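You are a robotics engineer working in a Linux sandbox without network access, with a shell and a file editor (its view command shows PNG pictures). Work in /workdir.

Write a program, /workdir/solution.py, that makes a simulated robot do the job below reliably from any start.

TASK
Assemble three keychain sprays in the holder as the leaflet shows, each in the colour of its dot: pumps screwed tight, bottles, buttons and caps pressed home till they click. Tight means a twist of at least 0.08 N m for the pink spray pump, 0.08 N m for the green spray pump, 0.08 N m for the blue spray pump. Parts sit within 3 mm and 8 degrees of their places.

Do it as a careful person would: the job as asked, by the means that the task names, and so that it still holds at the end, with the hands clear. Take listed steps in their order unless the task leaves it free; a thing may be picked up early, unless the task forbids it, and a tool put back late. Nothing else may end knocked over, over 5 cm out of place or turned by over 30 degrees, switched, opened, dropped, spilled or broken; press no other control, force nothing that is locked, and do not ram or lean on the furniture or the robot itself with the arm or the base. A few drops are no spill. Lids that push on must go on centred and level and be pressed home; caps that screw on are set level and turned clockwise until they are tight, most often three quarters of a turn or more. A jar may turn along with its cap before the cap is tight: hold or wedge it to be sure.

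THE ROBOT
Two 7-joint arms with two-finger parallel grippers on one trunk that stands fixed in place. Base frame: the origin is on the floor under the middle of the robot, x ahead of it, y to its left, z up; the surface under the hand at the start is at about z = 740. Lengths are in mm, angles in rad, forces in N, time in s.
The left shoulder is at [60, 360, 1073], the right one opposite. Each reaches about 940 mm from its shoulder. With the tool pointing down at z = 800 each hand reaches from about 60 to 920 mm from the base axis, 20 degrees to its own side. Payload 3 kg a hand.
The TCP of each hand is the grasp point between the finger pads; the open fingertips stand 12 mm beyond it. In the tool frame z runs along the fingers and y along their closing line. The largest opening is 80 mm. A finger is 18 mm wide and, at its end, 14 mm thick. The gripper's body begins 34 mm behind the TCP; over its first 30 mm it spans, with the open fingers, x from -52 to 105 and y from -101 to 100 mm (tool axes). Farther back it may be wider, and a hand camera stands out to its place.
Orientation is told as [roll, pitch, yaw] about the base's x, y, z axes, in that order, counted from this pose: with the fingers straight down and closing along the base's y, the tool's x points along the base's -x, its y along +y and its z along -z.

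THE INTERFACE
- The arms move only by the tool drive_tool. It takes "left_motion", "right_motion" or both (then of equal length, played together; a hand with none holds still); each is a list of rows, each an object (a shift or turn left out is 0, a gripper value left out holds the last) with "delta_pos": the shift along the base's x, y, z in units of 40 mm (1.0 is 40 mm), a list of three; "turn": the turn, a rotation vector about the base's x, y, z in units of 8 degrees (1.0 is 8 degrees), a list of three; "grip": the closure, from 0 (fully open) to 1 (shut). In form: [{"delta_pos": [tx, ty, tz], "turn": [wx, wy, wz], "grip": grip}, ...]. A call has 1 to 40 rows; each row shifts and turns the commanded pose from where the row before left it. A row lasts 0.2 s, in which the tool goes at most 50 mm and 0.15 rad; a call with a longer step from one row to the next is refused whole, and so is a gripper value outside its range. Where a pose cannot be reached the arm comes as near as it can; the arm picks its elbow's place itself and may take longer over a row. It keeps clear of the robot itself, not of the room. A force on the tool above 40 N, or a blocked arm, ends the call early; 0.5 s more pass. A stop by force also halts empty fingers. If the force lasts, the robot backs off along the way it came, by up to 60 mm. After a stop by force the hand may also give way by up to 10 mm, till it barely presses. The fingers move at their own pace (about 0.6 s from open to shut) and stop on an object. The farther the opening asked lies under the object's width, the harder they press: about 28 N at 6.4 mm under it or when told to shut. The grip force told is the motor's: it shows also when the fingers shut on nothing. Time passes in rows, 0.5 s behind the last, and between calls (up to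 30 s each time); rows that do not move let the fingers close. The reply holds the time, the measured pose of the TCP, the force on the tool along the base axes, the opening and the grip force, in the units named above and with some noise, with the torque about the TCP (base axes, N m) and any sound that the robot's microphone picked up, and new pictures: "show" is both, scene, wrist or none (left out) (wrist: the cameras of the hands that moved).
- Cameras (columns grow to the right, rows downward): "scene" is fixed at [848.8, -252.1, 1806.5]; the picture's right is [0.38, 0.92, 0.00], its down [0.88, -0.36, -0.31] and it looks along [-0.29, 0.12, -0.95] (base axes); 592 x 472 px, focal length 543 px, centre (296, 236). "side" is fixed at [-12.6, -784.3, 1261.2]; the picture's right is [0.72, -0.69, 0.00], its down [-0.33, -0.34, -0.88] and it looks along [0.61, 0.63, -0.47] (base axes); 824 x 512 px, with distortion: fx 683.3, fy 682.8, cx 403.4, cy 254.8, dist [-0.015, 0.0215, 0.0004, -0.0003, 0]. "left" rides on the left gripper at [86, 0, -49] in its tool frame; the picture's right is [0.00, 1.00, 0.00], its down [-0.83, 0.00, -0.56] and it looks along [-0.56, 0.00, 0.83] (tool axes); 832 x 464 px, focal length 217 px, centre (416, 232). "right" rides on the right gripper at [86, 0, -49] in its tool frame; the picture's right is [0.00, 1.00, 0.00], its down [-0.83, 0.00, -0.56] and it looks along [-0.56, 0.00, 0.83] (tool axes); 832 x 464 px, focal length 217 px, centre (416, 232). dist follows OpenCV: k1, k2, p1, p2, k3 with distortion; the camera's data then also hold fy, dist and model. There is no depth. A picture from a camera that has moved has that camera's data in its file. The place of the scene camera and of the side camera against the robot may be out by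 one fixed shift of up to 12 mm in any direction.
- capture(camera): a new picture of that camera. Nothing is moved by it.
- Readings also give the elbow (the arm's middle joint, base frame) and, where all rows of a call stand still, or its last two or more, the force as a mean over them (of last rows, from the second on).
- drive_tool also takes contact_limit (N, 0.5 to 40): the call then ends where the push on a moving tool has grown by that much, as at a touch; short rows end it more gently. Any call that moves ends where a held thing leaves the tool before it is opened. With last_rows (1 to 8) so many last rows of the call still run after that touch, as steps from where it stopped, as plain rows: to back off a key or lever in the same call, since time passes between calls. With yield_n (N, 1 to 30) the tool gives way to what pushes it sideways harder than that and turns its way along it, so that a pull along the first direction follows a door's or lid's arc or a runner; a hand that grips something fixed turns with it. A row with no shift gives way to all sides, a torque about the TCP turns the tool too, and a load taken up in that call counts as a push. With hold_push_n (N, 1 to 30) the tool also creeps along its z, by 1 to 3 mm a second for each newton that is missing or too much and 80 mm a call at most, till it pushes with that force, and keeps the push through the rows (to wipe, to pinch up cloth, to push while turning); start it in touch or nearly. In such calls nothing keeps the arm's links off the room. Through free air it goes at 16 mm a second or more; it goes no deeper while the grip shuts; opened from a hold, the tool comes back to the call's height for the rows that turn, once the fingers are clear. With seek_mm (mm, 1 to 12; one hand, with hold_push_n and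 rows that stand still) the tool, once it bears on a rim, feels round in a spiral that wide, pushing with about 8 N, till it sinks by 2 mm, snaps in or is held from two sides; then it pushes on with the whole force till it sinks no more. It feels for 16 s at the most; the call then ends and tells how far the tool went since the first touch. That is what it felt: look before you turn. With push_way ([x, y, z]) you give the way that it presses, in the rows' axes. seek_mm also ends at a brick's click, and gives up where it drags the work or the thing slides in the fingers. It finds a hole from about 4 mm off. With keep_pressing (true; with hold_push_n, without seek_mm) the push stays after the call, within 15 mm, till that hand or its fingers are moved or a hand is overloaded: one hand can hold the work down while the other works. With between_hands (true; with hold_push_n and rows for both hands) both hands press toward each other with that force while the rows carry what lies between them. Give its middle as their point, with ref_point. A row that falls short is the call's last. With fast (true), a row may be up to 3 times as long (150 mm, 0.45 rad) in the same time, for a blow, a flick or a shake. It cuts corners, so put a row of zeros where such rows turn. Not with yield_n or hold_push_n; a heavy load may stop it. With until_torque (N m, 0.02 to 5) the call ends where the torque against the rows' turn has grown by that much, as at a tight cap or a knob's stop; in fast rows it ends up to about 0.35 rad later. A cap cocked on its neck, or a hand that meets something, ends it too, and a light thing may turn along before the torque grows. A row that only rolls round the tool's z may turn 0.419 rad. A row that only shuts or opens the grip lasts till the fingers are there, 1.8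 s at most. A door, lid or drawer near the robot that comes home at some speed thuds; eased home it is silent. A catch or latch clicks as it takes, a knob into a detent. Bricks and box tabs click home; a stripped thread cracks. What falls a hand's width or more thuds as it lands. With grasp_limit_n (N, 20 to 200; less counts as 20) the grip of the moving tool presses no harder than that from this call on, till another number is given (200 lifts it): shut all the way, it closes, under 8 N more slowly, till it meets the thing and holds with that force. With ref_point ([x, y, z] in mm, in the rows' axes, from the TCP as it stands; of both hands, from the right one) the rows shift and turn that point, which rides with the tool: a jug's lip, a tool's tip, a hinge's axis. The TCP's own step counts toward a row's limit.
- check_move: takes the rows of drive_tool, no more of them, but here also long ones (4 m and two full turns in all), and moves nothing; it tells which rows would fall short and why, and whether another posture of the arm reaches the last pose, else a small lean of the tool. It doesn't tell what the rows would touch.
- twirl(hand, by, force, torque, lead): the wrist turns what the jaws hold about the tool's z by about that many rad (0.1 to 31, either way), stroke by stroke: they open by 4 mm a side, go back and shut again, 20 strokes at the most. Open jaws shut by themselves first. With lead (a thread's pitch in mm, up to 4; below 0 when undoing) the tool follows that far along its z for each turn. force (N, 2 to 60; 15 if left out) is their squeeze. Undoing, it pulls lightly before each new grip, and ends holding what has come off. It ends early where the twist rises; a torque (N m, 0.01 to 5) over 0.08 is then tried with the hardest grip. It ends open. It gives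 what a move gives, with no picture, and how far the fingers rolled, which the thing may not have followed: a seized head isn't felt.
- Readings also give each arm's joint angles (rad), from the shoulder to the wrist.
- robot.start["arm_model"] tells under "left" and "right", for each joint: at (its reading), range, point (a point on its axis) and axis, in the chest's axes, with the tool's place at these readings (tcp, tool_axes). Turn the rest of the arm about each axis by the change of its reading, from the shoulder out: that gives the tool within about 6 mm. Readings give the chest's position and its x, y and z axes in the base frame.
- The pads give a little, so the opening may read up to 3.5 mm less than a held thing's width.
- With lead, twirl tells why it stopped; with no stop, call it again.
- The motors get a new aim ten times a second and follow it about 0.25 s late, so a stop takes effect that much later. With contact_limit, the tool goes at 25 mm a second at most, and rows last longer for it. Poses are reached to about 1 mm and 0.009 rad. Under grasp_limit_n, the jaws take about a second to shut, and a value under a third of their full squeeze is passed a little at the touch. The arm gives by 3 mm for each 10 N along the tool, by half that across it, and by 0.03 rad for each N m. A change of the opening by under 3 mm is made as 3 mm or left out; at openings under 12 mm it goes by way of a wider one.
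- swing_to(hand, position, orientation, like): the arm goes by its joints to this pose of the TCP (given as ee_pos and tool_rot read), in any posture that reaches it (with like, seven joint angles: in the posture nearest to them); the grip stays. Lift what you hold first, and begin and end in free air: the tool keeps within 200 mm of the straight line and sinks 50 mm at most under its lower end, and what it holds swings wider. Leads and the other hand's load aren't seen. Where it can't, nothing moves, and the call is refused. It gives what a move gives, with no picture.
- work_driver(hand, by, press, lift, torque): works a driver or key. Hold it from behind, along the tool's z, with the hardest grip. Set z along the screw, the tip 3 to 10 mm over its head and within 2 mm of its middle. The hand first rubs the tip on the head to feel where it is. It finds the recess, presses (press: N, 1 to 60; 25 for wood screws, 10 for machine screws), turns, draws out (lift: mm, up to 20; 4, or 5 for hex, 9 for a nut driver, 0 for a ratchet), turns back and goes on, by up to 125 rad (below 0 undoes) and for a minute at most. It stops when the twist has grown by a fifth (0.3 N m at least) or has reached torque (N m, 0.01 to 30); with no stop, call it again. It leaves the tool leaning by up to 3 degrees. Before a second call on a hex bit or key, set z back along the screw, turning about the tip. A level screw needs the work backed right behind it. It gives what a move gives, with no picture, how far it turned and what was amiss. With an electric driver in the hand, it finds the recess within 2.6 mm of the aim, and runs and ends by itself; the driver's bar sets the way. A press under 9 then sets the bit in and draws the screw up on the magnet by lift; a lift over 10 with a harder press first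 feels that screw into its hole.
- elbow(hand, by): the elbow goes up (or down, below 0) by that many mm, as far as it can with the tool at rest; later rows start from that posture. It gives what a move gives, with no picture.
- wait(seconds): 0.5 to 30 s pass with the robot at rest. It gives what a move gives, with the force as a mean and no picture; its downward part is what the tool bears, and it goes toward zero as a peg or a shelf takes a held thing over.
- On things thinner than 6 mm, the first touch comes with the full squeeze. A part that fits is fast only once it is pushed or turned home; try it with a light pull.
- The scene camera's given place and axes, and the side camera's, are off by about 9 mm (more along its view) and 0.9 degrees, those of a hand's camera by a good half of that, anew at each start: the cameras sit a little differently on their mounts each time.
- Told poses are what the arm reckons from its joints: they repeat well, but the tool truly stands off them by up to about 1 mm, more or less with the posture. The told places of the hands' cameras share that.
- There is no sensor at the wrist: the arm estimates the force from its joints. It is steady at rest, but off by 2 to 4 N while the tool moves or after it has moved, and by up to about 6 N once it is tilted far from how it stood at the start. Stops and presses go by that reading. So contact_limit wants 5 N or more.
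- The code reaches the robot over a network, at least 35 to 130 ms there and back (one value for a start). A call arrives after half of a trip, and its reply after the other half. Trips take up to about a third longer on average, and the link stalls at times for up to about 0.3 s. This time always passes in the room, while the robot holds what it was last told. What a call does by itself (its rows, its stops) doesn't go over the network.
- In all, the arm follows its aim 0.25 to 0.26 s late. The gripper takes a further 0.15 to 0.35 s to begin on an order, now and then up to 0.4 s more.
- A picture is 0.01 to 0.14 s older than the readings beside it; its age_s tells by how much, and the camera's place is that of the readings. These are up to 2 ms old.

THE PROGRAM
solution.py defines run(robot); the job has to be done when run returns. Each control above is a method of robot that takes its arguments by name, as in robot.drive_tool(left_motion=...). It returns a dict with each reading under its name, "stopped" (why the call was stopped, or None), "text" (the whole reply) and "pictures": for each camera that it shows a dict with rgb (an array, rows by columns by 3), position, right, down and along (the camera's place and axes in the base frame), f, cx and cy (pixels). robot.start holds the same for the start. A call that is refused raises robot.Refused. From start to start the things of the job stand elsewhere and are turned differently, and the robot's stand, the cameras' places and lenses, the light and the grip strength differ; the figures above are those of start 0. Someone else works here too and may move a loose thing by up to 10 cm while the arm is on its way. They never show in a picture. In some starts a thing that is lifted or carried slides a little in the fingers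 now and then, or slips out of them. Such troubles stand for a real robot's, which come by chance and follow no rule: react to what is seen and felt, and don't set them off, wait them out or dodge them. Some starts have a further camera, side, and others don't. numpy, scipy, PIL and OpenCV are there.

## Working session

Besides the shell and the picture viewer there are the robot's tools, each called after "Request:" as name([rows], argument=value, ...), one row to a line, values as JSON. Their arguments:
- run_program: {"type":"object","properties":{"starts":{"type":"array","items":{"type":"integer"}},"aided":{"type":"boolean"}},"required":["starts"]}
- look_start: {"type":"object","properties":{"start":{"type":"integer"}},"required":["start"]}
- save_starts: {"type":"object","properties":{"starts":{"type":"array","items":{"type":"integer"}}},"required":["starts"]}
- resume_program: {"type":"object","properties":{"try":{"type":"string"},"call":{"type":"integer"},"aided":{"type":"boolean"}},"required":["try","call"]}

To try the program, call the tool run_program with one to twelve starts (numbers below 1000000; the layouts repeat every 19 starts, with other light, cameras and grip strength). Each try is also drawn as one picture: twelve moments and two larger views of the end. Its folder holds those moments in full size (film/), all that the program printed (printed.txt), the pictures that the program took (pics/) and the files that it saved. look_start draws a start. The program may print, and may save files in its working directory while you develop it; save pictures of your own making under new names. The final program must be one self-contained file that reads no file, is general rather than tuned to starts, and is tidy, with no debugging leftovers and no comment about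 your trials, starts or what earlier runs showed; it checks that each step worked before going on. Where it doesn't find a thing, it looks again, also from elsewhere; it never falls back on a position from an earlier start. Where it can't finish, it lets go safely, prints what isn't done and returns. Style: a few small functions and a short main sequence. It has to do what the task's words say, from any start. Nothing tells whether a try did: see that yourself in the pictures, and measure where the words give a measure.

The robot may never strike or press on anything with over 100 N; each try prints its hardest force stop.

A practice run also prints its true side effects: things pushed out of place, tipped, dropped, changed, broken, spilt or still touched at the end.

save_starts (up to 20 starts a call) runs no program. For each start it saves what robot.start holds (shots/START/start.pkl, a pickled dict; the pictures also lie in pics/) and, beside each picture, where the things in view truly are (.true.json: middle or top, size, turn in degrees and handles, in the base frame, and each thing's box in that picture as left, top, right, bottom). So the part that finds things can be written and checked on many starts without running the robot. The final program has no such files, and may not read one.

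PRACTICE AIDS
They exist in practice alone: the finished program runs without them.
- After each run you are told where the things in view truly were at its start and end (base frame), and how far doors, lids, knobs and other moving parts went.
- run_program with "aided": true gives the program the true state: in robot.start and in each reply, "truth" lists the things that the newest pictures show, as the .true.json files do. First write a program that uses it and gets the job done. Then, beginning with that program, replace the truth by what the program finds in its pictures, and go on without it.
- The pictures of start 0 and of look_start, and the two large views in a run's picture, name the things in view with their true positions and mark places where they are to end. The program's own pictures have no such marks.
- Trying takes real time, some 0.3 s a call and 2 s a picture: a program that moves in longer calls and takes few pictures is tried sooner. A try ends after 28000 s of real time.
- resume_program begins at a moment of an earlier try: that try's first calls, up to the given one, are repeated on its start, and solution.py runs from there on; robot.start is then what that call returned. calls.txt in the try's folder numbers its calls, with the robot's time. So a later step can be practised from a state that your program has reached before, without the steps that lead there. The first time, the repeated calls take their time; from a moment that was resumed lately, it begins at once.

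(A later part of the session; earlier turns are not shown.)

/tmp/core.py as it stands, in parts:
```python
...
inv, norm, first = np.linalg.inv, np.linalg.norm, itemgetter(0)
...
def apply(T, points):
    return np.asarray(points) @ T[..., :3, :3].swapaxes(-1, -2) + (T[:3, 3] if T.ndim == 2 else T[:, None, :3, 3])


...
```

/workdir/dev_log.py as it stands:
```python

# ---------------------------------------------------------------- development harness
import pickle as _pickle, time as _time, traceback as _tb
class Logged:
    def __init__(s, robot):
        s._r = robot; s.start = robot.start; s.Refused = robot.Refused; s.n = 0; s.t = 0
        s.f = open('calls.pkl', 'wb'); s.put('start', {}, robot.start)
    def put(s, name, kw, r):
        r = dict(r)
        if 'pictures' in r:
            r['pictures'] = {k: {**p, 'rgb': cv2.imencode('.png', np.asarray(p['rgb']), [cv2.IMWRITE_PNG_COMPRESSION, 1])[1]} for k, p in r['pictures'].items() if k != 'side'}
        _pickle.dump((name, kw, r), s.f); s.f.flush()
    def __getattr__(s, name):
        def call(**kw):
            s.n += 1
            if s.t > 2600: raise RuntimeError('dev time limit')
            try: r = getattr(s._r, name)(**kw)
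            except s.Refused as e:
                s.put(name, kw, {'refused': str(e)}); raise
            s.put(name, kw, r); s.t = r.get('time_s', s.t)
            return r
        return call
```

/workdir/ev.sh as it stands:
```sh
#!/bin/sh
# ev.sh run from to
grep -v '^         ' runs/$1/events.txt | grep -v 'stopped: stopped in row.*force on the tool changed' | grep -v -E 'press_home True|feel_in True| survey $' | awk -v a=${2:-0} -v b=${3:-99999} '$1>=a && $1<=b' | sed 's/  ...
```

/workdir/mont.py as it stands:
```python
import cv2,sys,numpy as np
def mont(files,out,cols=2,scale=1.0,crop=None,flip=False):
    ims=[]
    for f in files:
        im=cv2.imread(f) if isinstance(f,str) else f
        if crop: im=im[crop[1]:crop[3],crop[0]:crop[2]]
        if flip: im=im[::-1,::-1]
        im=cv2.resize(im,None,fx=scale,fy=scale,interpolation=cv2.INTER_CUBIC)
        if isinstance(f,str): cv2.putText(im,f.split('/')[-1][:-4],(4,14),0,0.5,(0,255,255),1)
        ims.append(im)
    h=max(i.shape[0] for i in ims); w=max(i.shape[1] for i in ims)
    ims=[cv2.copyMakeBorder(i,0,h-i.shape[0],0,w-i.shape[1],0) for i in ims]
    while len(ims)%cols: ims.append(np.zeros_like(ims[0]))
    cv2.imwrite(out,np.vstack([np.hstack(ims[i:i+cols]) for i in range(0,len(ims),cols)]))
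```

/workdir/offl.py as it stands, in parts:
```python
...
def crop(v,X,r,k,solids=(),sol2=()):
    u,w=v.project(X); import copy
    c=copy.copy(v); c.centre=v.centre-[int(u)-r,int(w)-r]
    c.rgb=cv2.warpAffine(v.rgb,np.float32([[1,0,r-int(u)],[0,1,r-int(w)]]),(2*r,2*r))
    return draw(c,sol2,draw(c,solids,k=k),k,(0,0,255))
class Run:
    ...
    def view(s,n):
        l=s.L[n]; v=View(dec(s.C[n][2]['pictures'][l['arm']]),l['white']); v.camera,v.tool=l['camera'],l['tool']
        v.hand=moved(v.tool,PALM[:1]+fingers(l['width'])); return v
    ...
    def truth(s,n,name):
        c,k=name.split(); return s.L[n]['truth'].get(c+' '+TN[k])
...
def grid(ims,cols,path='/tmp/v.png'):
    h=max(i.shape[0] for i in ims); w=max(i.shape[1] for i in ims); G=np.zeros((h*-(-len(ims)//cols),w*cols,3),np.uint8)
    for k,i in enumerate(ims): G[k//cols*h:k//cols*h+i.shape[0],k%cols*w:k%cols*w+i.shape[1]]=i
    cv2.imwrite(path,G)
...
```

```bash
cd /workdir; export OMP_NUM_THREADS=1 OPENBLAS_NUM_THREADS=1; ./ev.sh 026_start145 305 342 | grep -v "changed by" | uniq | cut -c1-170; python cl.py 026_start145 318 380 "blue mini" | cut -c1-200; cat > t65.py <<'E'
from offl import *
R=Run(sys.argv[1]); ims=[]
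for n in R.L:
    if int(sys.argv[2])<=n<=int(sys.argv[3]):
        l=R.L[n]; v=R.view(n); X=apply(l['holder'],(0,l['dots'][sys.argv[4]][1],35)); k=max(2,int(norm(v.eye-X)/55))
        im=crop(v,X,210//k,k); cv2.putText(im,str(n),(3,14),0,.5,(0,255,255),1); ims.append(im)
        print(n,l['tags'][:2],R.truth(n,sys.argv[4]+' bumper'),R.truth(n,sys.argv[4]+' bottle'))
grid(ims,3)
E
python t65.py 026_start145 330 384 blue | cut -c1-400
```

```text
 308 478 inspect blue bottle left err [0.2 -0.8 -1.9] tilt 106/106 
 317 494 take blue bottle left pass cost 2.5 w 32.6 
 324 503 measure_hold blue bottle left slide 2.8 d(tool) [0.6 0.5 1.7] [-0.0 0.8 -0.0] err [1.0 -0.5 0.1] tilt 44/44 
 332 517 hand_over blue bottle to right w 32.6 
 341 529 measure_hold blue bottle right slide 3.1 d(tool) [-2.5 0.3 -1.0] [-0.0 -0.4 -0.0] err [-0.5 -0.6 -0.4] tilt 1/1 
318 swing l to [757 398 877] [-12 16 -36] -> [756.1 398.5 877.2] [-12 16 -36] F[-3 -1 -1] w32.6 T[779 381 869] t105 y4.0
319 swing l to [701 120 880] [-22 -27 -67] -> [700.7 119.5 880.1] [-22 -27 -67] F[-1 -1 -1] w32.6 T[711 94 894] t61 y72.0
320 swing l to [560 -0 867] [0 -45 -90] -> [560.2 -0.5 867.5] [-1 -45 -90] F[-1 -2 -0] w32.6 T[560 -22 889] t44 y89.0
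321 swing r to [534 -308 1003] [26 -5 3] -> [534 -307.9 1002.8] [25 -5 3] F[-2 -2 0] w45.5 T[559 -22 888] t44 y90.0
322 swing r to [561 -69 932] [45 0 -0] -> [561 -69.8 931.5] [45 0 -0] F[-2 -1 0] w45.5 T[559 -22 888] t44 y90.0
323 capture left
324 capture right
325 drive r 1r [-0.4 17.9 -12.6] -> [561.2 -52.1 918.9] [44 -0 0] F[-2 -2 1] w45.5 T[559 -22 888] t44 y90.0
326 drive r 11r [-0.5 23.1 -23.8] contact=7 -> [560.8 -28.8 894.3] [44 -0 0] F[-2 -1 2] w45.5 T[559 -22 888] t44 y90.0
327 drive r 1r grip 0 grasp_l=22 -> [561 -28.3 894.8] [44 0 -0] F[-2 -2 1] w33.3 T[559 -22 888] t44 y89.0
328 drive l 1r grip 45 grasp_l=200 -> [559.7 0 866.8] [0 -45 -90] F[-2 -2 -1] w44.8 T[559 -21 888] t44 y90.0
329 drive l 2r [-0 31.9 31.8] -> [559.8 32.2 898.5] [0 -45 -90] F[-1 -2 -1] w44.8 T[559 -21 888] t44 y90.0
330 drive r 2r [0.4 -31.2 32.4] -> [560.8 -58.5 927.3] [44 0 0] F[-2 -1 0] w32.6 T[559 -52 921] t44 y90.0
331 swing l to [525 231 1004] [-18 -23 -48] -> [524.6 231.6 1004.1] [-18 -23 -47] F[-2 -1 -0] w44.8 T[559 -52 921] t44 y90.0
332 swing l to [399 426 1040] [0 -0 0] -> [398.9 425.7 1040.2] [-0 -0 0] F[-2 -1 1] w44.8 T[559 -52 921] t44 y90.0
333 swing r to [593 -62 893] [21 -12 44] -> [593.5 -61.9 893 ] [21 -12 44] F[-2 -1 0] w32.6 T[591 -59 884] t24 y139.0
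334 swing r to [641 -74 865] [0 -0 90] -> [640.8 -73.7 865.3] [-0 0 90] F[0 -2 0] w33.3 T[641 -75 856] t1 y-180.0
335 capture right
336 drive l 1r grip 80 grasp_l=200 -> [399.3 425.8 1040.3] [-0 0 0] F[-2 -1 1] w79.5 T[641 -75 856] t1 y-180.0
337 swing l to [534 269 985] [9 -14 -9] -> [534.2 268.6 984.6] [9 -14 -9] F[-2 -0 1] w79.5 T[641 -75 856] t1 y-180.0
338 swing l to [486 -2 872] [0 -25 -25] -> [485.6 -2.5 872 ] [0 -25 -25] F[-1 0 1] w79.5 T[641 -75 856] t1 y-180.0
339 capture left
340 swing l to [533 266 982] [9 -14 -9] -> [532.9 266.8 981.5] [9 -14 -9] F[-0 -1 2] w79.5 T[641 -74 856] t1 y-180.0
341 swing l to [399 426 1040] [0 -0 0] -> [398.8 426.2 1040 ] [-0 -0 0] F[-1 -0 0] w79.5 T[641 -75 856] t1 y-180.0
342 swing r to [641 -71 843] [0 -0 90] -> [641 -71.7 843.5] [0 -1 90] F[-1 -2 -0] w33.7 T[641 -73 834] t2 y-180.0
343 drive r 7r [0.1 0.4 -19.6] contact=6 -> [641.4 -70.8 826.7] [0 -1 90] F[-0 -1 0] w33.7 T[641 -72 817] t2 y-180.0 STOP
344 drive r 6r [0 0 0] hold_pu=8 -> [641.4 -70.5 825.8] [0 -1 90] F[-2 -1 8] w33.7 T[642 -72 817] t2 y-180.0
345 drive r 3r [0 0 0] hold_pu=8 seek_mm=4 -> [640 -74.2 822.7] [-2 -0 91] F[1 1 8] w33.7 T[640 -75 814] t5 y-179.0
346 drive r 1r [0 0 4.2] -> [638.8 -75.9 822.5] [-2 1 91] F[-1 -1 -0] w33.7 T[639 -77 814] t4 y-179.0
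347 drive r 1r [2.3 2.9 4.4] -> [641.6 -73.4 827.5] [-0 -1 90] F[-0 -2 0] w33.7 T[642 -74 819] t5 y-179.0
348 drive r 2r [-0.5 0.4 -3.6] contact=6 -> [641.4 -73 825.2] [0 -0 90] F[-0 -3 1] w33.7 T[641 -74 817] t5 y-180.0
349 drive r 10r [-0.3 -0 -18.3] contact=6 -> [641.4 -73.3 824 ] [0 -0 90] F[-1 -2 1] w33.7 T[641 -74 816] t5 y-180.0 STOP
350 drive r 1r [0 0 4] -> [640.6 -72.8 827.5] [-0 -0 90] F[0 -2 -1] w33.7 T[641 -74 819] t5 y-180.0
351 drive r 1r [0.5 3.2 0.5] -> [641.4 -72.2 828.4] [0 0 90] F[-0 -6 1] w33.7 T[641 -73 820] t4 y-180.0
352 drive r 2r [-0.3 2.6 -4.5] contact=6 -> [641.2 -66.9 825.7] [0 -1 90] F[0 -2 0] w33.7 T[641 -68 817] t4 y-180.0 STOP
353 drive r 1r [0 0 4] -> [640.7 -67.7 829.5] [0 -1 90] F[-1 -1 0] w33.7 T[641 -69 821] t4 y-180.0
354 drive r 1r [-1.3 -3.6 0.2] -> [640.1 -71.4 829.6] [-0 -1 90] F[-1 -1 0] w33.7 T[640 -72 821] t4 y-180.0
355 drive r 2r [-0.7 0.1 -5.7] contact=6 -> [640.9 -71.2 825.4] [-0 -0 90] F[1 -2 1] w33.7 T[641 -72 817] t4 y-180.0 STOP
356 drive r 1r [0 0 4] -> [639.2 -70.8 830 ] [0 -0 90] F[0 -2 0] w33.7 T[640 -72 822] t4 y-180.0
357 drive r 1r [3.6 -0.5 -0.6] -> [642.1 -71.2 830.3] [0 -0 90] F[-2 -1 2] w33.7 T[642 -72 822] t4 y-180.0
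358 drive r 3r [0.7 -0.1 -6.4] contact=6 -> [642.6 -71.5 830.4] [0 -0 90] F[-1 -1 2] w33.7 T[643 -73 822] t4 y-180.0 STOP
359 drive r 1r [0 0 4] -> [642.3 -71.9 833.5] [0 -0 90] F[-0 -1 -0] w33.7 T[643 -73 825] t4 y-180.0
360 drive r 1r [-1.2 -2.8 0.9] -> [641.7 -74.3 834.7] [0 -1 90] F[0 -1 -1] w33.7 T[642 -75 826] t4 y180.0
361 drive r 4r [-0.6 -0.4 -10.8] contact=6 -> [641.1 -73.7 825.9] [-1 -0 90] F[0 0 4] w33.7 T[641 -75 818] t4 y-180.0
362 drive r 10r [-0 -1 -19] contact=6 -> [640.8 -73.3 823.5] [-1 -1 90] F[0 0 -0] w33.7 T[641 -74 815] t4 y-180.0 STOP
363 drive r 1r [0 0 4] -> [641.1 -75.2 827.4] [-0 -0 90] F[0 -1 0] w33.7 T[641 -76 819] t4 y-180.0
364 drive r 2r [-0 7.3 0.1] -> [641.5 -71.7 827.7] [0 0 90] F[-0 -7 0] w33.7 T[642 -73 819] t3 y-180.0
365 drive r 2r [-0.4 3.8 -3.8] contact=6 -> [641.3 -69.1 828.6] [0 -0 90] F[0 -1 0] w33.7 T[641 -71 820] t1 y-180.0 STOP
366 drive r 4r [-0.2 -2.2 37.8] -> [640.8 -71.5 865.7] [0 -1 90] F[-1 -1 -1] w33.7 T[641 -73 858] t1 y-180.0
367 capture right
368 swing l to [530 262 978] [7 -14 -9] -> [529.9 261.7 977.5] [7 -14 -9] F[-1 -1 1] w79.5 T[640 -73 858] t1 y-180.0
369 swing l to [486 -2 871] [-0 -25 -25] -> [485.3 -2.2 871.3] [0 -25 -25] F[-1 -1 2] w79.5 T[641 -73 858] t1 y-180.0
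370 capture left
371 swing l to [530 260 977] [7 -14 -9] -> [530.9 259.6 977.9] [7 -13 -9] F[-2 -1 2] w79.5 T[640 -73 858] t1 y-180.0
372 swing l to [399 426 1040] [0 -0 0] -> [400.1 424.9 1039.8] [-0 -0 -0] F[0 -1 -0] w79.5 T[640 -73 858] t1 y-180.0
373 swing r to [641 -70 847] [0 -3 90] -> [640.8 -69.9 847.5] [-0 -3 90] F[0 -3 1] w33.7 T[641 -71 839] t3 y-180.0
374 drive r 7r [-0 -0.5 -19.8] contact=6 -> [641 -71.2 829.8] [0 -4 90] F[-3 -2 3] w33.7 T[641 -72 821] t4 y-180.0
375 drive r 10r [-0.2 0.8 -19.1] contact=6 -> [640.8 -71.6 828.9] [0 -3 90] F[-1 -2 1] w33.7 T[641 -73 820] t3 y-180.0 STOP
376 drive r 6r [0 0 0] hold_pu=8 -> [641.4 -72.3 825.2] [-0 -3 90] F[1 -2 2] w33.7 T[641 -74 817] t3 y-180.0
377 drive r 3r [0 0 0] hold_pu=8 seek_mm=4 -> [644.2 -75.1 812.3] [1 -5 90] F[-1 -2 2] w33.7 T[644 -76 804] t4 y-180.0 STOP
378 drive r 6r [0 0 0] hold_pu=18 -> [644.2 -74.1 811.3] [1 -4 90] F[-8 -4 18] w33.7 T[644 -75 803] t4 y-180.0
379 drive r 6r [0 0 0] hold_pu=24 -> [644.3 -73.3 810.2] [1 -5 90] F[-11 -4 25] w33.7 T[644 -75 802] t2 y-180.0heard: snap
380 drive r 1r grip 46 grasp_l=200 -> [643.9 -73.7 810.8] [1 -5 90] F[-1 -2 1] w45.9 T[643 -74 802] t0 y-180.0
335 ['put_on', 'fit_part'] {'name': 'blue bottle bumper', 'centre': [641.0, -74.0, 769.0], 'size': [40.0, 40.0, 22.0], 'yaw': 89.0, 'tilt': 0, 'foot_top_z': [758.0, 780.0]} {'name': 'blue mini bottle', 'centre': [641.0, -75.0, 856.0], 'size': [34.0, 34.0, 83.0], 'yaw': -180.0, 'tilt': 1, 'foot_top_z': [815.0, 898.0]}
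339 ['view_from', 'side_views'] {'name': 'blue bottle bumper', 'centre': [641.0, -74.0, 769.0], 'size': [40.0, 40.0, 22.0], 'yaw': 89.0, 'tilt': 0, 'foot_top_z': [758.0, 780.0]} {'name': 'blue mini bottle', 'centre': [641.0, -75.0, 856.0], 'size': [34.0, 34.0, 83.0], 'yaw': -180.0, 'tilt': 1, 'foot_top_z': [815.0, 898.0]}
367 ['put_on', 'fit_part'] {'name': 'blue bottle bumper', 'centre': [640.0, -74.0, 814.0], 'size': [40.0, 40.0, 22.0], 'yaw': 90.0, 'tilt': 10, 'foot_top_z': [799.0, 828.0]} {'name': 'blue mini bottle', 'centre': [640.0, -73.0, 858.0], 'size': [34.0, 34.0, 83.0], 'yaw': -180.0, 'tilt': 1, 'foot_top_z': [816.0, 899.0]}
370 ['view_from', 'side_views'] {'name': 'blue bottle bumper', 'centre': [640.0, -74.0, 814.0], 'size': [40.0, 40.0, 22.0], 'yaw': 90.0, 'tilt': 10, 'foot_top_z': [799.0, 828.0]} {'name': 'blue mini bottle', 'centre': [641.0, -73.0, 858.0], 'size': [34.0, 34.0, 83.0], 'yaw': -180.0, 'tilt': 1, 'foot_top_z': [816.0, 900.0]}
381 ['clings', 'w'] {'name': 'blue bottle bumper', 'centre': [643.0, -74.0, 769.0], 'size': [40.0, 40.0, 22.0], 'yaw': 90.0, 'tilt': 0, 'foot_top_z': [758.0, 780.0]} {'name': 'blue mini bottle', 'centre': [643.0, -74.0, 802.0], 'size': [34.0, 34.0, 83.0], 'yaw': -180.0, 'tilt': 0, 'foot_top_z': [761.0, 844.0]}
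383 ['check_seat', 'fit_part'] {'name': 'blue bottle bumper', 'centre': [643.0, -74.0, 769.0], 'size': [40.0, 40.0, 22.0], 'yaw': 90.0, 'tilt': 0, 'foot_top_z': [758.0, 780.0]} {'name': 'blue mini bottle', 'centre': [643.0, -74.0, 802.0], 'size': [34.0, 34.0, 83.0], 'yaw': -180.0, 'tilt': 0, 'foot_top_z': [761.0, 844.0]}
```

View /tmp/v.png

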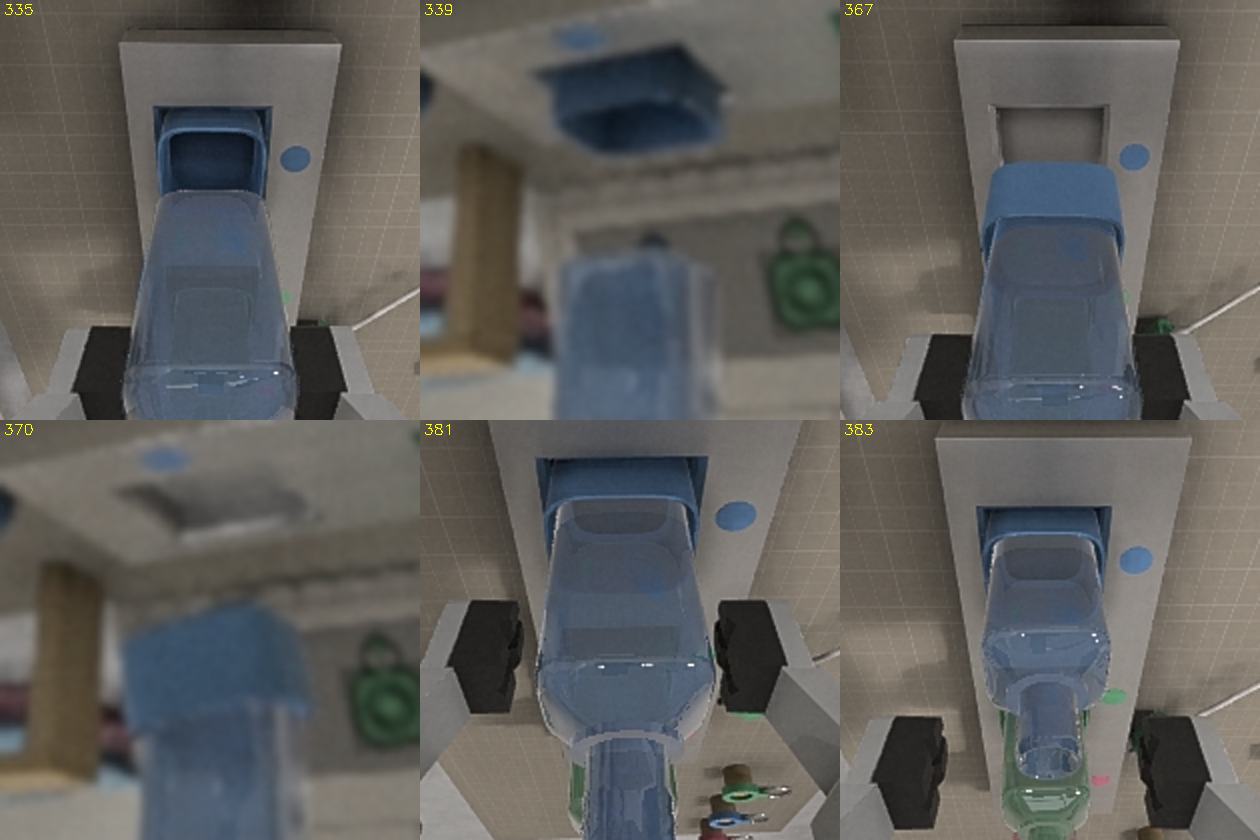

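```bash
cd /workdir; cat > t66.py <<'E'
import glob,re,sys,collections
S=collections.defaultdict(list)
for r in sys.argv[1:]:
  for d in sorted(glob.glob(f'runs/{r}_*')):
    cur=None
    for l in open(d+'/events.txt'):
        w=l.split()
        if len(w)<4: continue
        if w[2]=='measure_hold': cur=[]; name=w[4]; mh=' '.join(w[6:]); n=w[0]
        if w[2]=='lower' and cur is not None: cur.append(float(w[6]))
        if w[2]=='feel_in':
            S[name].append((d[5:],n,cur,w[3],' '.join(w[4:]),mh)); cur=None
rim=dict(bumper=3.6,bottle=9,collar=6,pump=9,button=3.5,cap=4)
for k,L in S.items():
    bad=[x for x in L if x[2] and (x[2][0]>rim[k] or len(x[2])>1)]
    print(k,len(L),'rim',len(bad))
    for x in bad: print('   ',*x)
E
python t66.py 024 025 026 | cut -c1-230
```

```text
bumper 108 rim 57
    024_start114 156 [6.3] True [-7.4 1.8 -0.4] slide 0.6 d(tool) [0.0 0.0 0.0] [0.0 0.0 0.0] err [0.1 1.4 -0.5] tilt 0/0
    024_start115 151 [7.2] True [-9.1 1.6 1.1] slide 2.4 d(tool) [0.0 0.0 0.0] [0.0 0.0 0.0] err [-0.4 -0.3 1.2] tilt 0/1
    024_start118 202 [6.6] True [-1.0 0.2 0.1] slide 1.2 d(tool) [0.0 0.0 0.0] [0.0 0.0 0.0] err [0.2 -0.1 0.5] tilt 0/0
    024_start119 95 [8.0] True [-0.3 0.7 0.9] slide 3.1 d(tool) [-0.7 0.7 -2.3] [-0.0 -1.2 -0.0] err [-0.4 1.5 0.3] tilt 1/1
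    024_start119 122 [7.0] True [-0.6 -0.8 0.1] slide 0.7 d(tool) [0.0 0.0 0.0] [0.0 0.0 0.0] err [0.1 -0.8 0.1] tilt 0/0
    024_start120 151 [5.7] True [0.5 0.1 -0.2] slide 0.8 d(tool) [0.0 0.0 0.0] [0.0 0.0 0.0] err [-0.2 0.1 -0.2] tilt 0/1
    024_start120 174 [6.3] True [-0.2 0.2 0.2] slide 1.1 d(tool) [0.0 0.0 0.0] [0.0 0.0 0.0] err [0.3 0.3 -0.3] tilt 0/0
    024_start121 99 [6.2] True [-0.9 -0.1 -0.3] slide 1.4 d(tool) [0.0 0.0 0.0] [0.0 0.0 0.0] err [-0.5 0.2 -0.0] tilt 0/1
    024_start121 123 [6.2] True [-0.1 0.3 -0.0] slide 1.1 d(tool) [0.0 0.0 0.0] [0.0 0.0 0.0] err [-0.3 1.3 0.5] tilt 0/0
    024_start121 147 [6.6] True [-0.6 0.1 1.0] slide 2.2 d(tool) [0.0 0.0 0.0] [0.0 0.0 0.0] err [0.4 -0.1 1.3] tilt 0/1
    024_start124 252 [6.7] True [-1.1 0.9 -0.2] slide 1.2 d(tool) [0.0 0.0 0.0] [0.0 0.0 0.0] err [-0.3 0.7 -0.0] tilt 0/1
    024_start129 154 [7.7] True [-1.2 -1.2 0.1] slide 2.1 d(tool) [0.0 0.0 0.0] [0.0 0.0 0.0] err [-0.1 0.3 0.6] tilt 0/0
    024_start130 149 [6.4] True [-4.0 -0.1 -0.1] slide 0.6 d(tool) [0.0 0.0 0.0] [0.0 0.0 0.0] err [-1.0 0.1 0.3] tilt 0/0
    024_start130 177 [5.7] True [-5.2 4.5 -1.0] slide 1.2 d(tool) [0.0 0.0 0.0] [0.0 0.0 0.0] err [-0.4 -0.5 -1.4] tilt 0/2
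    024_start130 201 [6.2] True [0.2 -0.1 0.2] slide 0.6 d(tool) [0.0 0.0 0.0] [0.0 0.0 0.0] err [-0.4 0.3 -0.2] tilt 0/0
    024_start131 259 [7.6] True [0.5 0.6 0.1] slide 0.7 d(tool) [0.0 0.0 0.0] [0.0 0.0 0.0] err [-0.2 -0.2 -0.1] tilt 0/0
    024_start132 124 [6.7] True [0.3 -0.2 0.1] slide 0.8 d(tool) [0.0 0.0 0.0] [0.0 0.0 0.0] err [-0.3 -0.4 -0.0] tilt 0/0
    024_start132 150 [8.8] True [-1.8 0.6 1.9] slide 3.9 d(tool) [-0.7 -0.3 -3.1] [-0.0 -1.6 -0.0] err [-1.3 -0.2 1.7] tilt 2/1
    024_start132 177 [6.2] True [-0.0 0.1 -0.2] slide 0.8 d(tool) [0.0 0.0 0.0] [0.0 0.0 0.0] err [-0.3 0.4 -0.2] tilt 0/0
    024_start150 179 [7.2] True [-0.2 0.8 0.1] slide 0.3 d(tool) [0.0 0.0 0.0] [0.0 0.0 0.0] err [-0.4 0.9 -0.6] tilt 0/0
    025_start133 206 [7.4] True [0.2 0.9 -0.1] slide 1.0 d(tool) [0.0 0.0 0.0] [0.0 0.0 0.0] err [-0.1 0.8 -0.9] tilt 0/0
    025_start134 130 [6.6] True [-1.1 0.7 -0.1] slide 1.4 d(tool) [0.0 0.0 0.0] [0.0 0.0 0.0] err [-0.1 0.6 0.0] tilt 0/0
    025_start134 179 [8.4] True [-0.6 -2.2 1.5] slide 4.2 d(tool) [-0.7 -1.0 -3.2] [0.0 -1.7 -0.0] err [-0.1 -2.0 1.4] tilt 1/0
    025_start135 157 [7.4] True [-0.8 1.3 -0.4] slide 0.7 d(tool) [0.0 0.0 0.0] [0.0 0.0 0.0] err [-0.5 1.7 -0.2] tilt 0/0
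    025_start135 181 [5.3] True [0.2 0.4 -1.1] slide 0.7 d(tool) [0.0 0.0 0.0] [0.0 0.0 0.0] err [0.3 0.2 -1.9] tilt 0/1
    025_start135 206 [4.1] True [0.2 0.1 -1.9] slide 1.7 d(tool) [0.0 0.0 0.0] [0.0 0.0 0.0] err [-0.9 0.1 -2.7] tilt 0/2
    025_start136 144 [6.4] True [-0.3 -0.7 0.0] slide 0.7 d(tool) [0.0 0.0 0.0] [0.0 0.0 0.0] err [0.2 -0.2 0.1] tilt 0/0
    025_start136 168 [5.7] True [0.6 -0.2 -0.1] slide 1.3 d(tool) [0.0 0.0 0.0] [0.0 0.0 0.0] err [0.8 -0.6 -0.1] tilt 0/0
    025_start137 203 [6.7] True [-0.4 -0.3 0.2] slide 0.7 d(tool) [0.0 0.0 0.0] [0.0 0.0 0.0] err [0.1 -0.1 0.0] tilt 0/0
    025_start138 77 [6.7] True [-0.8 0.8 -0.2] slide 1.0 d(tool) [0.0 0.0 0.0] [0.0 0.0 0.0] err [-0.7 0.2 -1.0] tilt 0/0
    025_start139 162 [7.2] True [0.5 -0.1 0.2] slide 1.2 d(tool) [0.0 0.0 0.0] [0.0 0.0 0.0] err [0.3 0.1 -0.8] tilt 0/1
    025_start139 188 [5.9] True [0.6 -0.5 -0.2] slide 1.3 d(tool) [0.0 0.0 0.0] [0.0 0.0 0.0] err [0.5 0.3 -1.0] tilt 0/0
    025_start141 101 [6.8] True [-0.2 -0.4 0.1] slide 1.6 d(tool) [0.0 0.0 0.0] [0.0 0.0 0.0] err [0.5 -1.8 -0.2] tilt 0/1
    025_start141 150 [6.1] True [-0.9 0.2 2.3] slide 0.4 d(tool) [0.0 0.0 0.0] [0.0 0.0 0.0] err [-2.1 -0.3 -0.7] tilt 0/0
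    025_start148 174 [6.6] True [0.5 0.0 -0.0] slide 1.1 d(tool) [0.0 0.0 0.0] [0.0 0.0 0.0] err [-0.5 0.2 -0.5] tilt 0/0
    025_start149 146 [6.7] True [-1.4 0.6 -0.0] slide 0.7 d(tool) [0.0 0.0 0.0] [0.0 0.0 0.0] err [-1.0 0.0 -0.4] tilt 0/0
    025_start149 174 [5.7] True [-2.3 0.6 -1.9] slide 2.2 d(tool) [0.0 0.0 0.0] [0.0 0.0 0.0] err [-0.0 0.3 -1.8] tilt 0/1
    025_start149 198 [7.2] True [-0.4 0.3 -0.0] slide 1.2 d(tool) [0.0 0.0 0.0] [0.0 0.0 0.0] err [0.1 0.7 0.7] tilt 0/0
    025_start150 192 [6.8] True [-0.5 0.3 -0.0] slide 0.6 d(tool) [0.0 0.0 0.0] [0.0 0.0 0.0] err [-0.9 -0.2 -0.4] tilt 0/0
    026_start142 144 [6.4] True [0.1 0.5 -0.4] slide 0.5 d(tool) [0.0 0.0 0.0] [0.0 0.0 0.0] err [-0.7 0.7 0.2] tilt 0/0
    026_start143 291 [6.1] True [0.3 -0.4 0.2] slide 1.3 d(tool) [0.0 0.0 0.0] [0.0 0.0 0.0] err [0.4 -0.0 -0.2] tilt 0/1
    026_start144 151 [6.0] True [0.1 -0.2 -0.1] slide 0.4 d(tool) [0.0 0.0 0.0] [0.0 0.0 0.0] err [-0.5 0.4 -0.2] tilt 0/0
    026_start144 175 [8.1] True [0.0 1.8 2.1] slide 3.3 d(tool) [0.1 0.1 -2.4] [-0.0 -2.1 0.0] err [0.4 2.5 1.5] tilt 2/1
    026_start145 150 [6.0] True [0.4 -0.1 -0.1] slide 0.7 d(tool) [0.0 0.0 0.0] [0.0 0.0 0.0] err [-0.4 0.6 -0.2] tilt 0/0
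    026_start146 102 [7.8] True [0.6 0.8 -0.0] slide 2.3 d(tool) [0.0 0.0 0.0] [0.0 0.0 0.0] err [-0.5 2.0 -0.7] tilt 0/0
    026_start147 126 [4.4] True [-0.6 0.0 -1.8] slide 2.6 d(tool) [0.0 0.0 0.0] [0.0 0.0 0.0] err [-0.1 0.9 -2.1] tilt 0/2
    026_start147 175 [6.9] True [-0.9 1.1 0.3] slide 1.3 d(tool) [0.0 0.0 0.0] [0.0 0.0 0.0] err [-1.4 0.1 0.8] tilt 0/0
    026_start151 128 [7.5] True [-1.7 -1.2 0.2] slide 1.6 d(tool) [0.0 0.0 0.0] [0.0 0.0 0.0] err [-1.2 -1.1 -0.1] tilt 0/0
    026_start151 210 [6.6] True [-0.5 -0.0 1.8] slide 0.6 d(tool) [0.0 0.0 0.0] [0.0 0.0 0.0] err [-0.8 0.4 -0.5] tilt 0/0
    026_start151 234 [6.9] True [-1.1 0.1 -0.0] slide 2.3 d(tool) [0.0 0.0 0.0] [0.0 0.0 0.0] err [-0.8 0.2 -0.8] tilt 0/1
    026_start152 168 [8.3] True [-0.7 1.4 1.3] slide 4.4 d(tool) [-1.1 0.7 -3.4] [-0.0 -1.7 0.0] err [-1.0 2.7 0.0] tilt 1/0
    026_start152 216 [5.7] True [0.1 -0.9 -0.2] slide 0.5 d(tool) [0.0 0.0 0.0] [0.0 0.0 0.0] err [-0.0 0.7 -0.7] tilt 0/0
    026_start156 261 [6.5] True [-0.4 0.2 3.0] slide 0.5 d(tool) [0.0 0.0 0.0] [0.0 0.0 0.0] err [-1.4 0.5 -0.1] tilt 0/0
    026_start167 155 [5.7] True [0.2 0.3 -0.9] slide 3.1 d(tool) [-1.0 -2.5 -1.3] [0.1 1.0 -0.0] err [2.2 0.3 -1.2] tilt 1/2
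    026_start168 190 [9.6] True [-2.0 0.6 1.7] slide 4.6 d(tool) [-1.4 -0.6 -3.7] [0.0 -1.2 -0.0] err [-2.6 0.3 2.2] tilt 1/0
    026_start168 218 [6.7] True [-0.8 0.6 0.0] slide 1.7 d(tool) [0.0 0.0 0.0] [0.0 0.0 0.0] err [-0.4 0.4 -0.4] tilt 0/0
    026_start169 142 [6.4] True [0.3 -0.2 -0.0] slide 1.3 d(tool) [0.0 0.0 0.0] [0.0 0.0 0.0] err [-0.9 -0.2 0.2] tilt 0/0
bottle 109 rim 25
    024_start114 308 [15.3] True [0.6 0.2 -0.8] slide 1.0 d(tool) [0.1 -0.1 -0.6] [0.1 0.5 -0.0] err [0.4 -1.1 -0.4] tilt 0/0
    024_start118 334 [13.8] True [0.1 1.9 -1.4] slide 2.5 d(tool) [0.0 0.0 0.0] [0.0 0.0 0.0] err [-0.4 1.0 -1.0] tilt 0/2
    024_start119 310 [18.6] True [0.1 -1.3 -1.4] slide 4.5 d(tool) [-2.8 0.0 -0.1] [-0.0 -1.8 0.0] err [-0.3 -2.6 0.2] tilt 2/0
    024_start121 242 [15.2] True [0.9 -0.3 -0.0] slide 1.0 d(tool) [-0.2 -0.8 0.6] [0.0 0.1 -0.0] err [0.7 -0.9 0.5] tilt 0/1
    024_start129 300 [15.8] True [1.0 -0.6 0.2] slide 1.7 d(tool) [-0.8 -0.3 1.1] [0.1 -0.3 -0.0] err [0.7 -0.1 1.0] tilt 0/1
    024_start130 247 [14.9] True [1.9 1.1 -1.3] slide 1.2 d(tool) [0.6 0.2 -0.7] [0.1 0.2 -0.0] err [0.2 0.1 -0.4] tilt 0/1
    024_start130 361 [11.0] True [1.0 -0.0 -0.7] slide 1.8 d(tool) [0.8 -0.6 -1.1] [0.0 0.3 -0.0] err [-0.1 0.6 -0.6] tilt 0/1
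    024_start131 507 [14.9] True [1.0 -0.1 -0.6] slide 0.8 d(tool) [-0.1 0.4 -0.7] [0.0 -0.1 -0.0] err [-0.0 -0.4 -0.1] tilt 0/0
    025_start133 407 [15.4] True [0.8 0.4 0.4] slide 1.3 d(tool) [-0.6 -0.2 -1.1] [0.0 0.3 -0.0] err [0.5 -1.3 -0.1] tilt 0/0
    025_start134 230 [15.4] True [0.9 0.2 -1.0] slide 1.6 d(tool) [0.8 0.2 -1.2] [0.1 0.2 -0.0] err [2.1 -0.6 -0.2] tilt 0/2
    025_start135 255 [15.1] True [0.5 -0.4 -0.8] slide 1.3 d(tool) [-0.4 -0.1 -1.1] [-0.1 -0.2 0.0] err [-0.3 0.6 -1.3] tilt 0/1
    025_start139 305 [11.1] True [0.5 -1.0 -0.1] slide 1.9 d(tool) [-0.9 0.6 -1.0] [-0.1 -0.5 0.0] err [0.5 0.1 -1.2] tilt 0/2
    025_start140 299 [13.9] True [1.1 -0.2 -1.0] slide 2.0 d(tool) [0.7 0.8 -1.5] [0.1 -0.5 -0.0] err [0.8 -0.7 -1.0] tilt 0/1
    025_start140 419 [14.6] True [-2.2 0.1 -2.9] slide 1.9 d(tool) [-0.0 0.2 -1.2] [0.0 1.2 -0.0] err [0.6 0.1 -0.8] tilt 1/1
    025_start149 391 [14.9] True [0.9 -0.3 0.3] slide 2.5 d(tool) [-1.0 -0.5 -0.7] [0.1 -1.2 -0.0] err [1.0 -1.4 -0.0] tilt 1/2
    025_start150 395 [12.6] True [0.3 -1.5 0.3] slide 3.4 d(tool) [-2.4 0.4 -0.9] [0.0 -0.8 -0.0] err [0.1 -2.7 -0.4] tilt 1/1
    026_start143 430 [15.0] True [0.8 -0.5 -1.0] slide 1.7 d(tool) [-0.4 1.4 -0.7] [-0.0 -0.2 0.0] err [-1.2 0.6 -1.5] tilt 0/1
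    026_start143 487 [11.6] True [2.3 -0.6 -0.7] slide 3.0 d(tool) [0.8 1.9 -2.0] [0.1 -0.6 -0.0] err [1.5 -0.5 -0.1] tilt 1/1
    026_start144 270 [14.0] True [0.4 -0.3 -1.4] slide 2.2 d(tool) [-0.9 1.5 -1.0] [0.1 0.3 -0.0] err [0.7 -1.6 -1.5] tilt 0/0
    026_start144 319 [14.5] True [0.7 -0.2 -0.3] slide 2.6 d(tool) [-1.7 0.9 0.3] [0.0 1.1 0.0] err [0.4 -0.5 -0.2] tilt 1/1
    026_start145 341 [14.8, 12.1, 13.8, 13.5, 18.5, 11.6, 16.7] False [0.2 2.2 16.7] slide 3.1 d(tool) [-2.5 0.3 -1.0] [-0.0 -0.4 -0.0] err [-0.5 -0.6 -0.4] tilt 1/1
    026_start145 372 [13.2] True [3.5 -2.9 -5.5] slide 5.7 d(tool) [-0.9 0.3 -3.8] [0.0 -2.7 -0.0] err [0.4 -2.2 -5.7] tilt 2/1
    026_start146 317 [15.7] True [0.6 1.3 -0.1] slide 1.1 d(tool) [-0.5 -0.9 -0.2] [-0.0 -0.1 0.0] err [0.3 -0.6 -0.4] tilt 0/1
    026_start151 283 [14.8] True [0.9 0.4 -0.0] slide 1.9 d(tool) [1.0 -0.1 -1.1] [-0.0 0.5 0.0] err [0.3 0.4 -0.9] tilt 0/0
    026_start167 251 [11.4] True [2.2 -0.6 -0.4] slide 1.1 d(tool) [-0.2 0.8 -0.5] [0.2 0.4 -0.0] err [1.5 -0.5 -0.3] tilt 0/1
collar 108 rim 1
    025_start136 409 [16.9] True [-2.0 -0.5 0.6] slide 27.3 d(tool) [0.4 0.5 -0.1] [-0.1 -0.4 -41.3] err [-1.2 -0.2 0.6] tilt 1/1 yaw 139/139.0
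pump 110 rim 1
    024_start150 625 [71.5, 59.9, 60.8, 60.1, 61.0, 60.0, 56.0] False [3.1 -0.1 56.0] slide 3.8 d(tool) [1.1 0.4 -1.8] [0.0 1.5 0.0] err [3.0 -2.5 -3.1] tilt 2/3
button 106 rim 8
    024_start118 660 [4.8, -1.7, -1.0, -2.2, -1.1, -2.1] True [-2.6 -1.4 -2.1] slide 0.9 d(tool) [0.0 0.0 0.0] [-0.0 0.0 0.0] err [-1.5 -0.1 -2.1] tilt 0/18 yaw -180/-79.0
    024_start131 859 [4.9] True [0.8 0.4 -0.5] slide 1.2 d(tool) [0.0 -0.0 0.0] [-0.0 -0.0 -0.0] err [-108.2 -152.9 148.6] tilt 0/0 yaw -179/72.0
    025_start137 683 [5.8, -0.0] True [-1.2 0.6 -0.0] slide 0.6 d(tool) [0.0 0.0 0.0] [0.0 0.0 0.0] err [-2.1 -0.1 -0.4] tilt 0/0 yaw -180/-93.0
    025_start141 696 [4.6] True [0.9 0.6 -0.8] slide 0.3 d(tool) [0.0 0.0 0.0] [0.0 0.0 0.0]
    025_start149 774 [0.1, 0.2, 5.4, 0.2, 1.3, 6.3, 5.4] False [-0.3 -3.4 5.4] slide 2.2 d(tool) [0.0 0.0 0.0] [0.0 0.0 0.0] err [-0.2 0.6 -0.2] tilt 0/7 yaw 179/-59.0
    025_start149 805 [1.0, -0.2, 4.8, 5.1, 1.1, 6.3, 5.6] False [0.2 -4.0 5.6] slide 2.1 d(tool) [0.0 0.0 0.0] [0.0 0.0 0.0] err [-0.3 0.8 -0.0] tilt 0/7 yaw 180/-59.0
    026_start145 754 [7.8] True [1.0 -0.5 2.4] slide 2.0 d(tool) [0.0 -0.0 0.0] [0.0 -0.0 0.0] err [2.6 -1.6 2.1] tilt 0/1 yaw -179/-40.0
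    026_start169 730 [4.6] True [1.1 0.7 -0.4] slide 1.0 d(tool) [0.0 0.0 0.0] [-0.0 -0.0 -0.0]
cap 102 rim 2
    025_start134 788 [5.0] True [0.3 1.0 -0.7] slide 1.2 d(tool) [0.0 0.0 0.0] [0.0 -0.0 0.0] err [0.6 2.4 0.1] tilt 0/0
    025_start139 791 [4.3] True [1.3 0.5 2.7] slide 5.8 d(tool) [2.6 0.0 5.1] [-0.0 0.1 0.0]
```

```bash
cd /workdir && ls && wc -l src/*.py && cat mk.sh && python lint.py | tail
```

```text
body.py
cal0.py
cal_s0.pkl
cl.py
dev_log.py
ev.sh
lib0.py
lint.py
meas.py
mk.sh
mkres.py
mkx.sh
mont.py
offl.py
pics
runs
shots
show_truth.py
solution.py
src
src_013
src_014
src_015
src_018
src_024
src_025
start0
sub.py
t1.py
t10.py
t11.py
t12.py
t13.py
t14.py
t15.py
t16.py
t17.py
t18.py
t19.py
t2.py
t20.py
t21.py
t22.py
t23.py
t24.py
t25.py
t26.py
t27.py
t28.py
t29.py
t3.py
t30.py
t31.py
t32.py
t33.py
t34.py
t35.py
t36.py
t37.py
t38.py
t39.py
t4.py
t40.py
t41.py
t42.py
t43.py
t44.py
t45.py
t46.py
t47.py
t48.py
t49.py
t5.py
t50.py
t51.py
t52.py
t53.py
t54.py
t55.py
t56.py
t57.py
t58.py
t59.py
t6.py
t60.py
t61.py
t62.py
t63.py
t64.py
t65.py
t66.py
t7.py
t8.py
t9.py
t_flip.py
t_full.py
t_hand.py
t_inj.py
t_survey.py
v
x_rel.py
  129 src/a_geom.py
   87 src/b_model.py
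  152 src/c_view.py
  238 src/d_arm.py
  228 src/d_parts.py
  155 src/e_bench.py
  181 src/f_grasp.py
  209 src/g_look.py
  395 src/h_work.py
 1774 total
#!/bin/sh
cat /workdir/src/*.py /workdir/dev_log.py "$@" > /workdir/solution.py
long calibrate 25
long loose_options 33
long measure_hold 25
unused run 1765
1774 lines; 0 over 120
```

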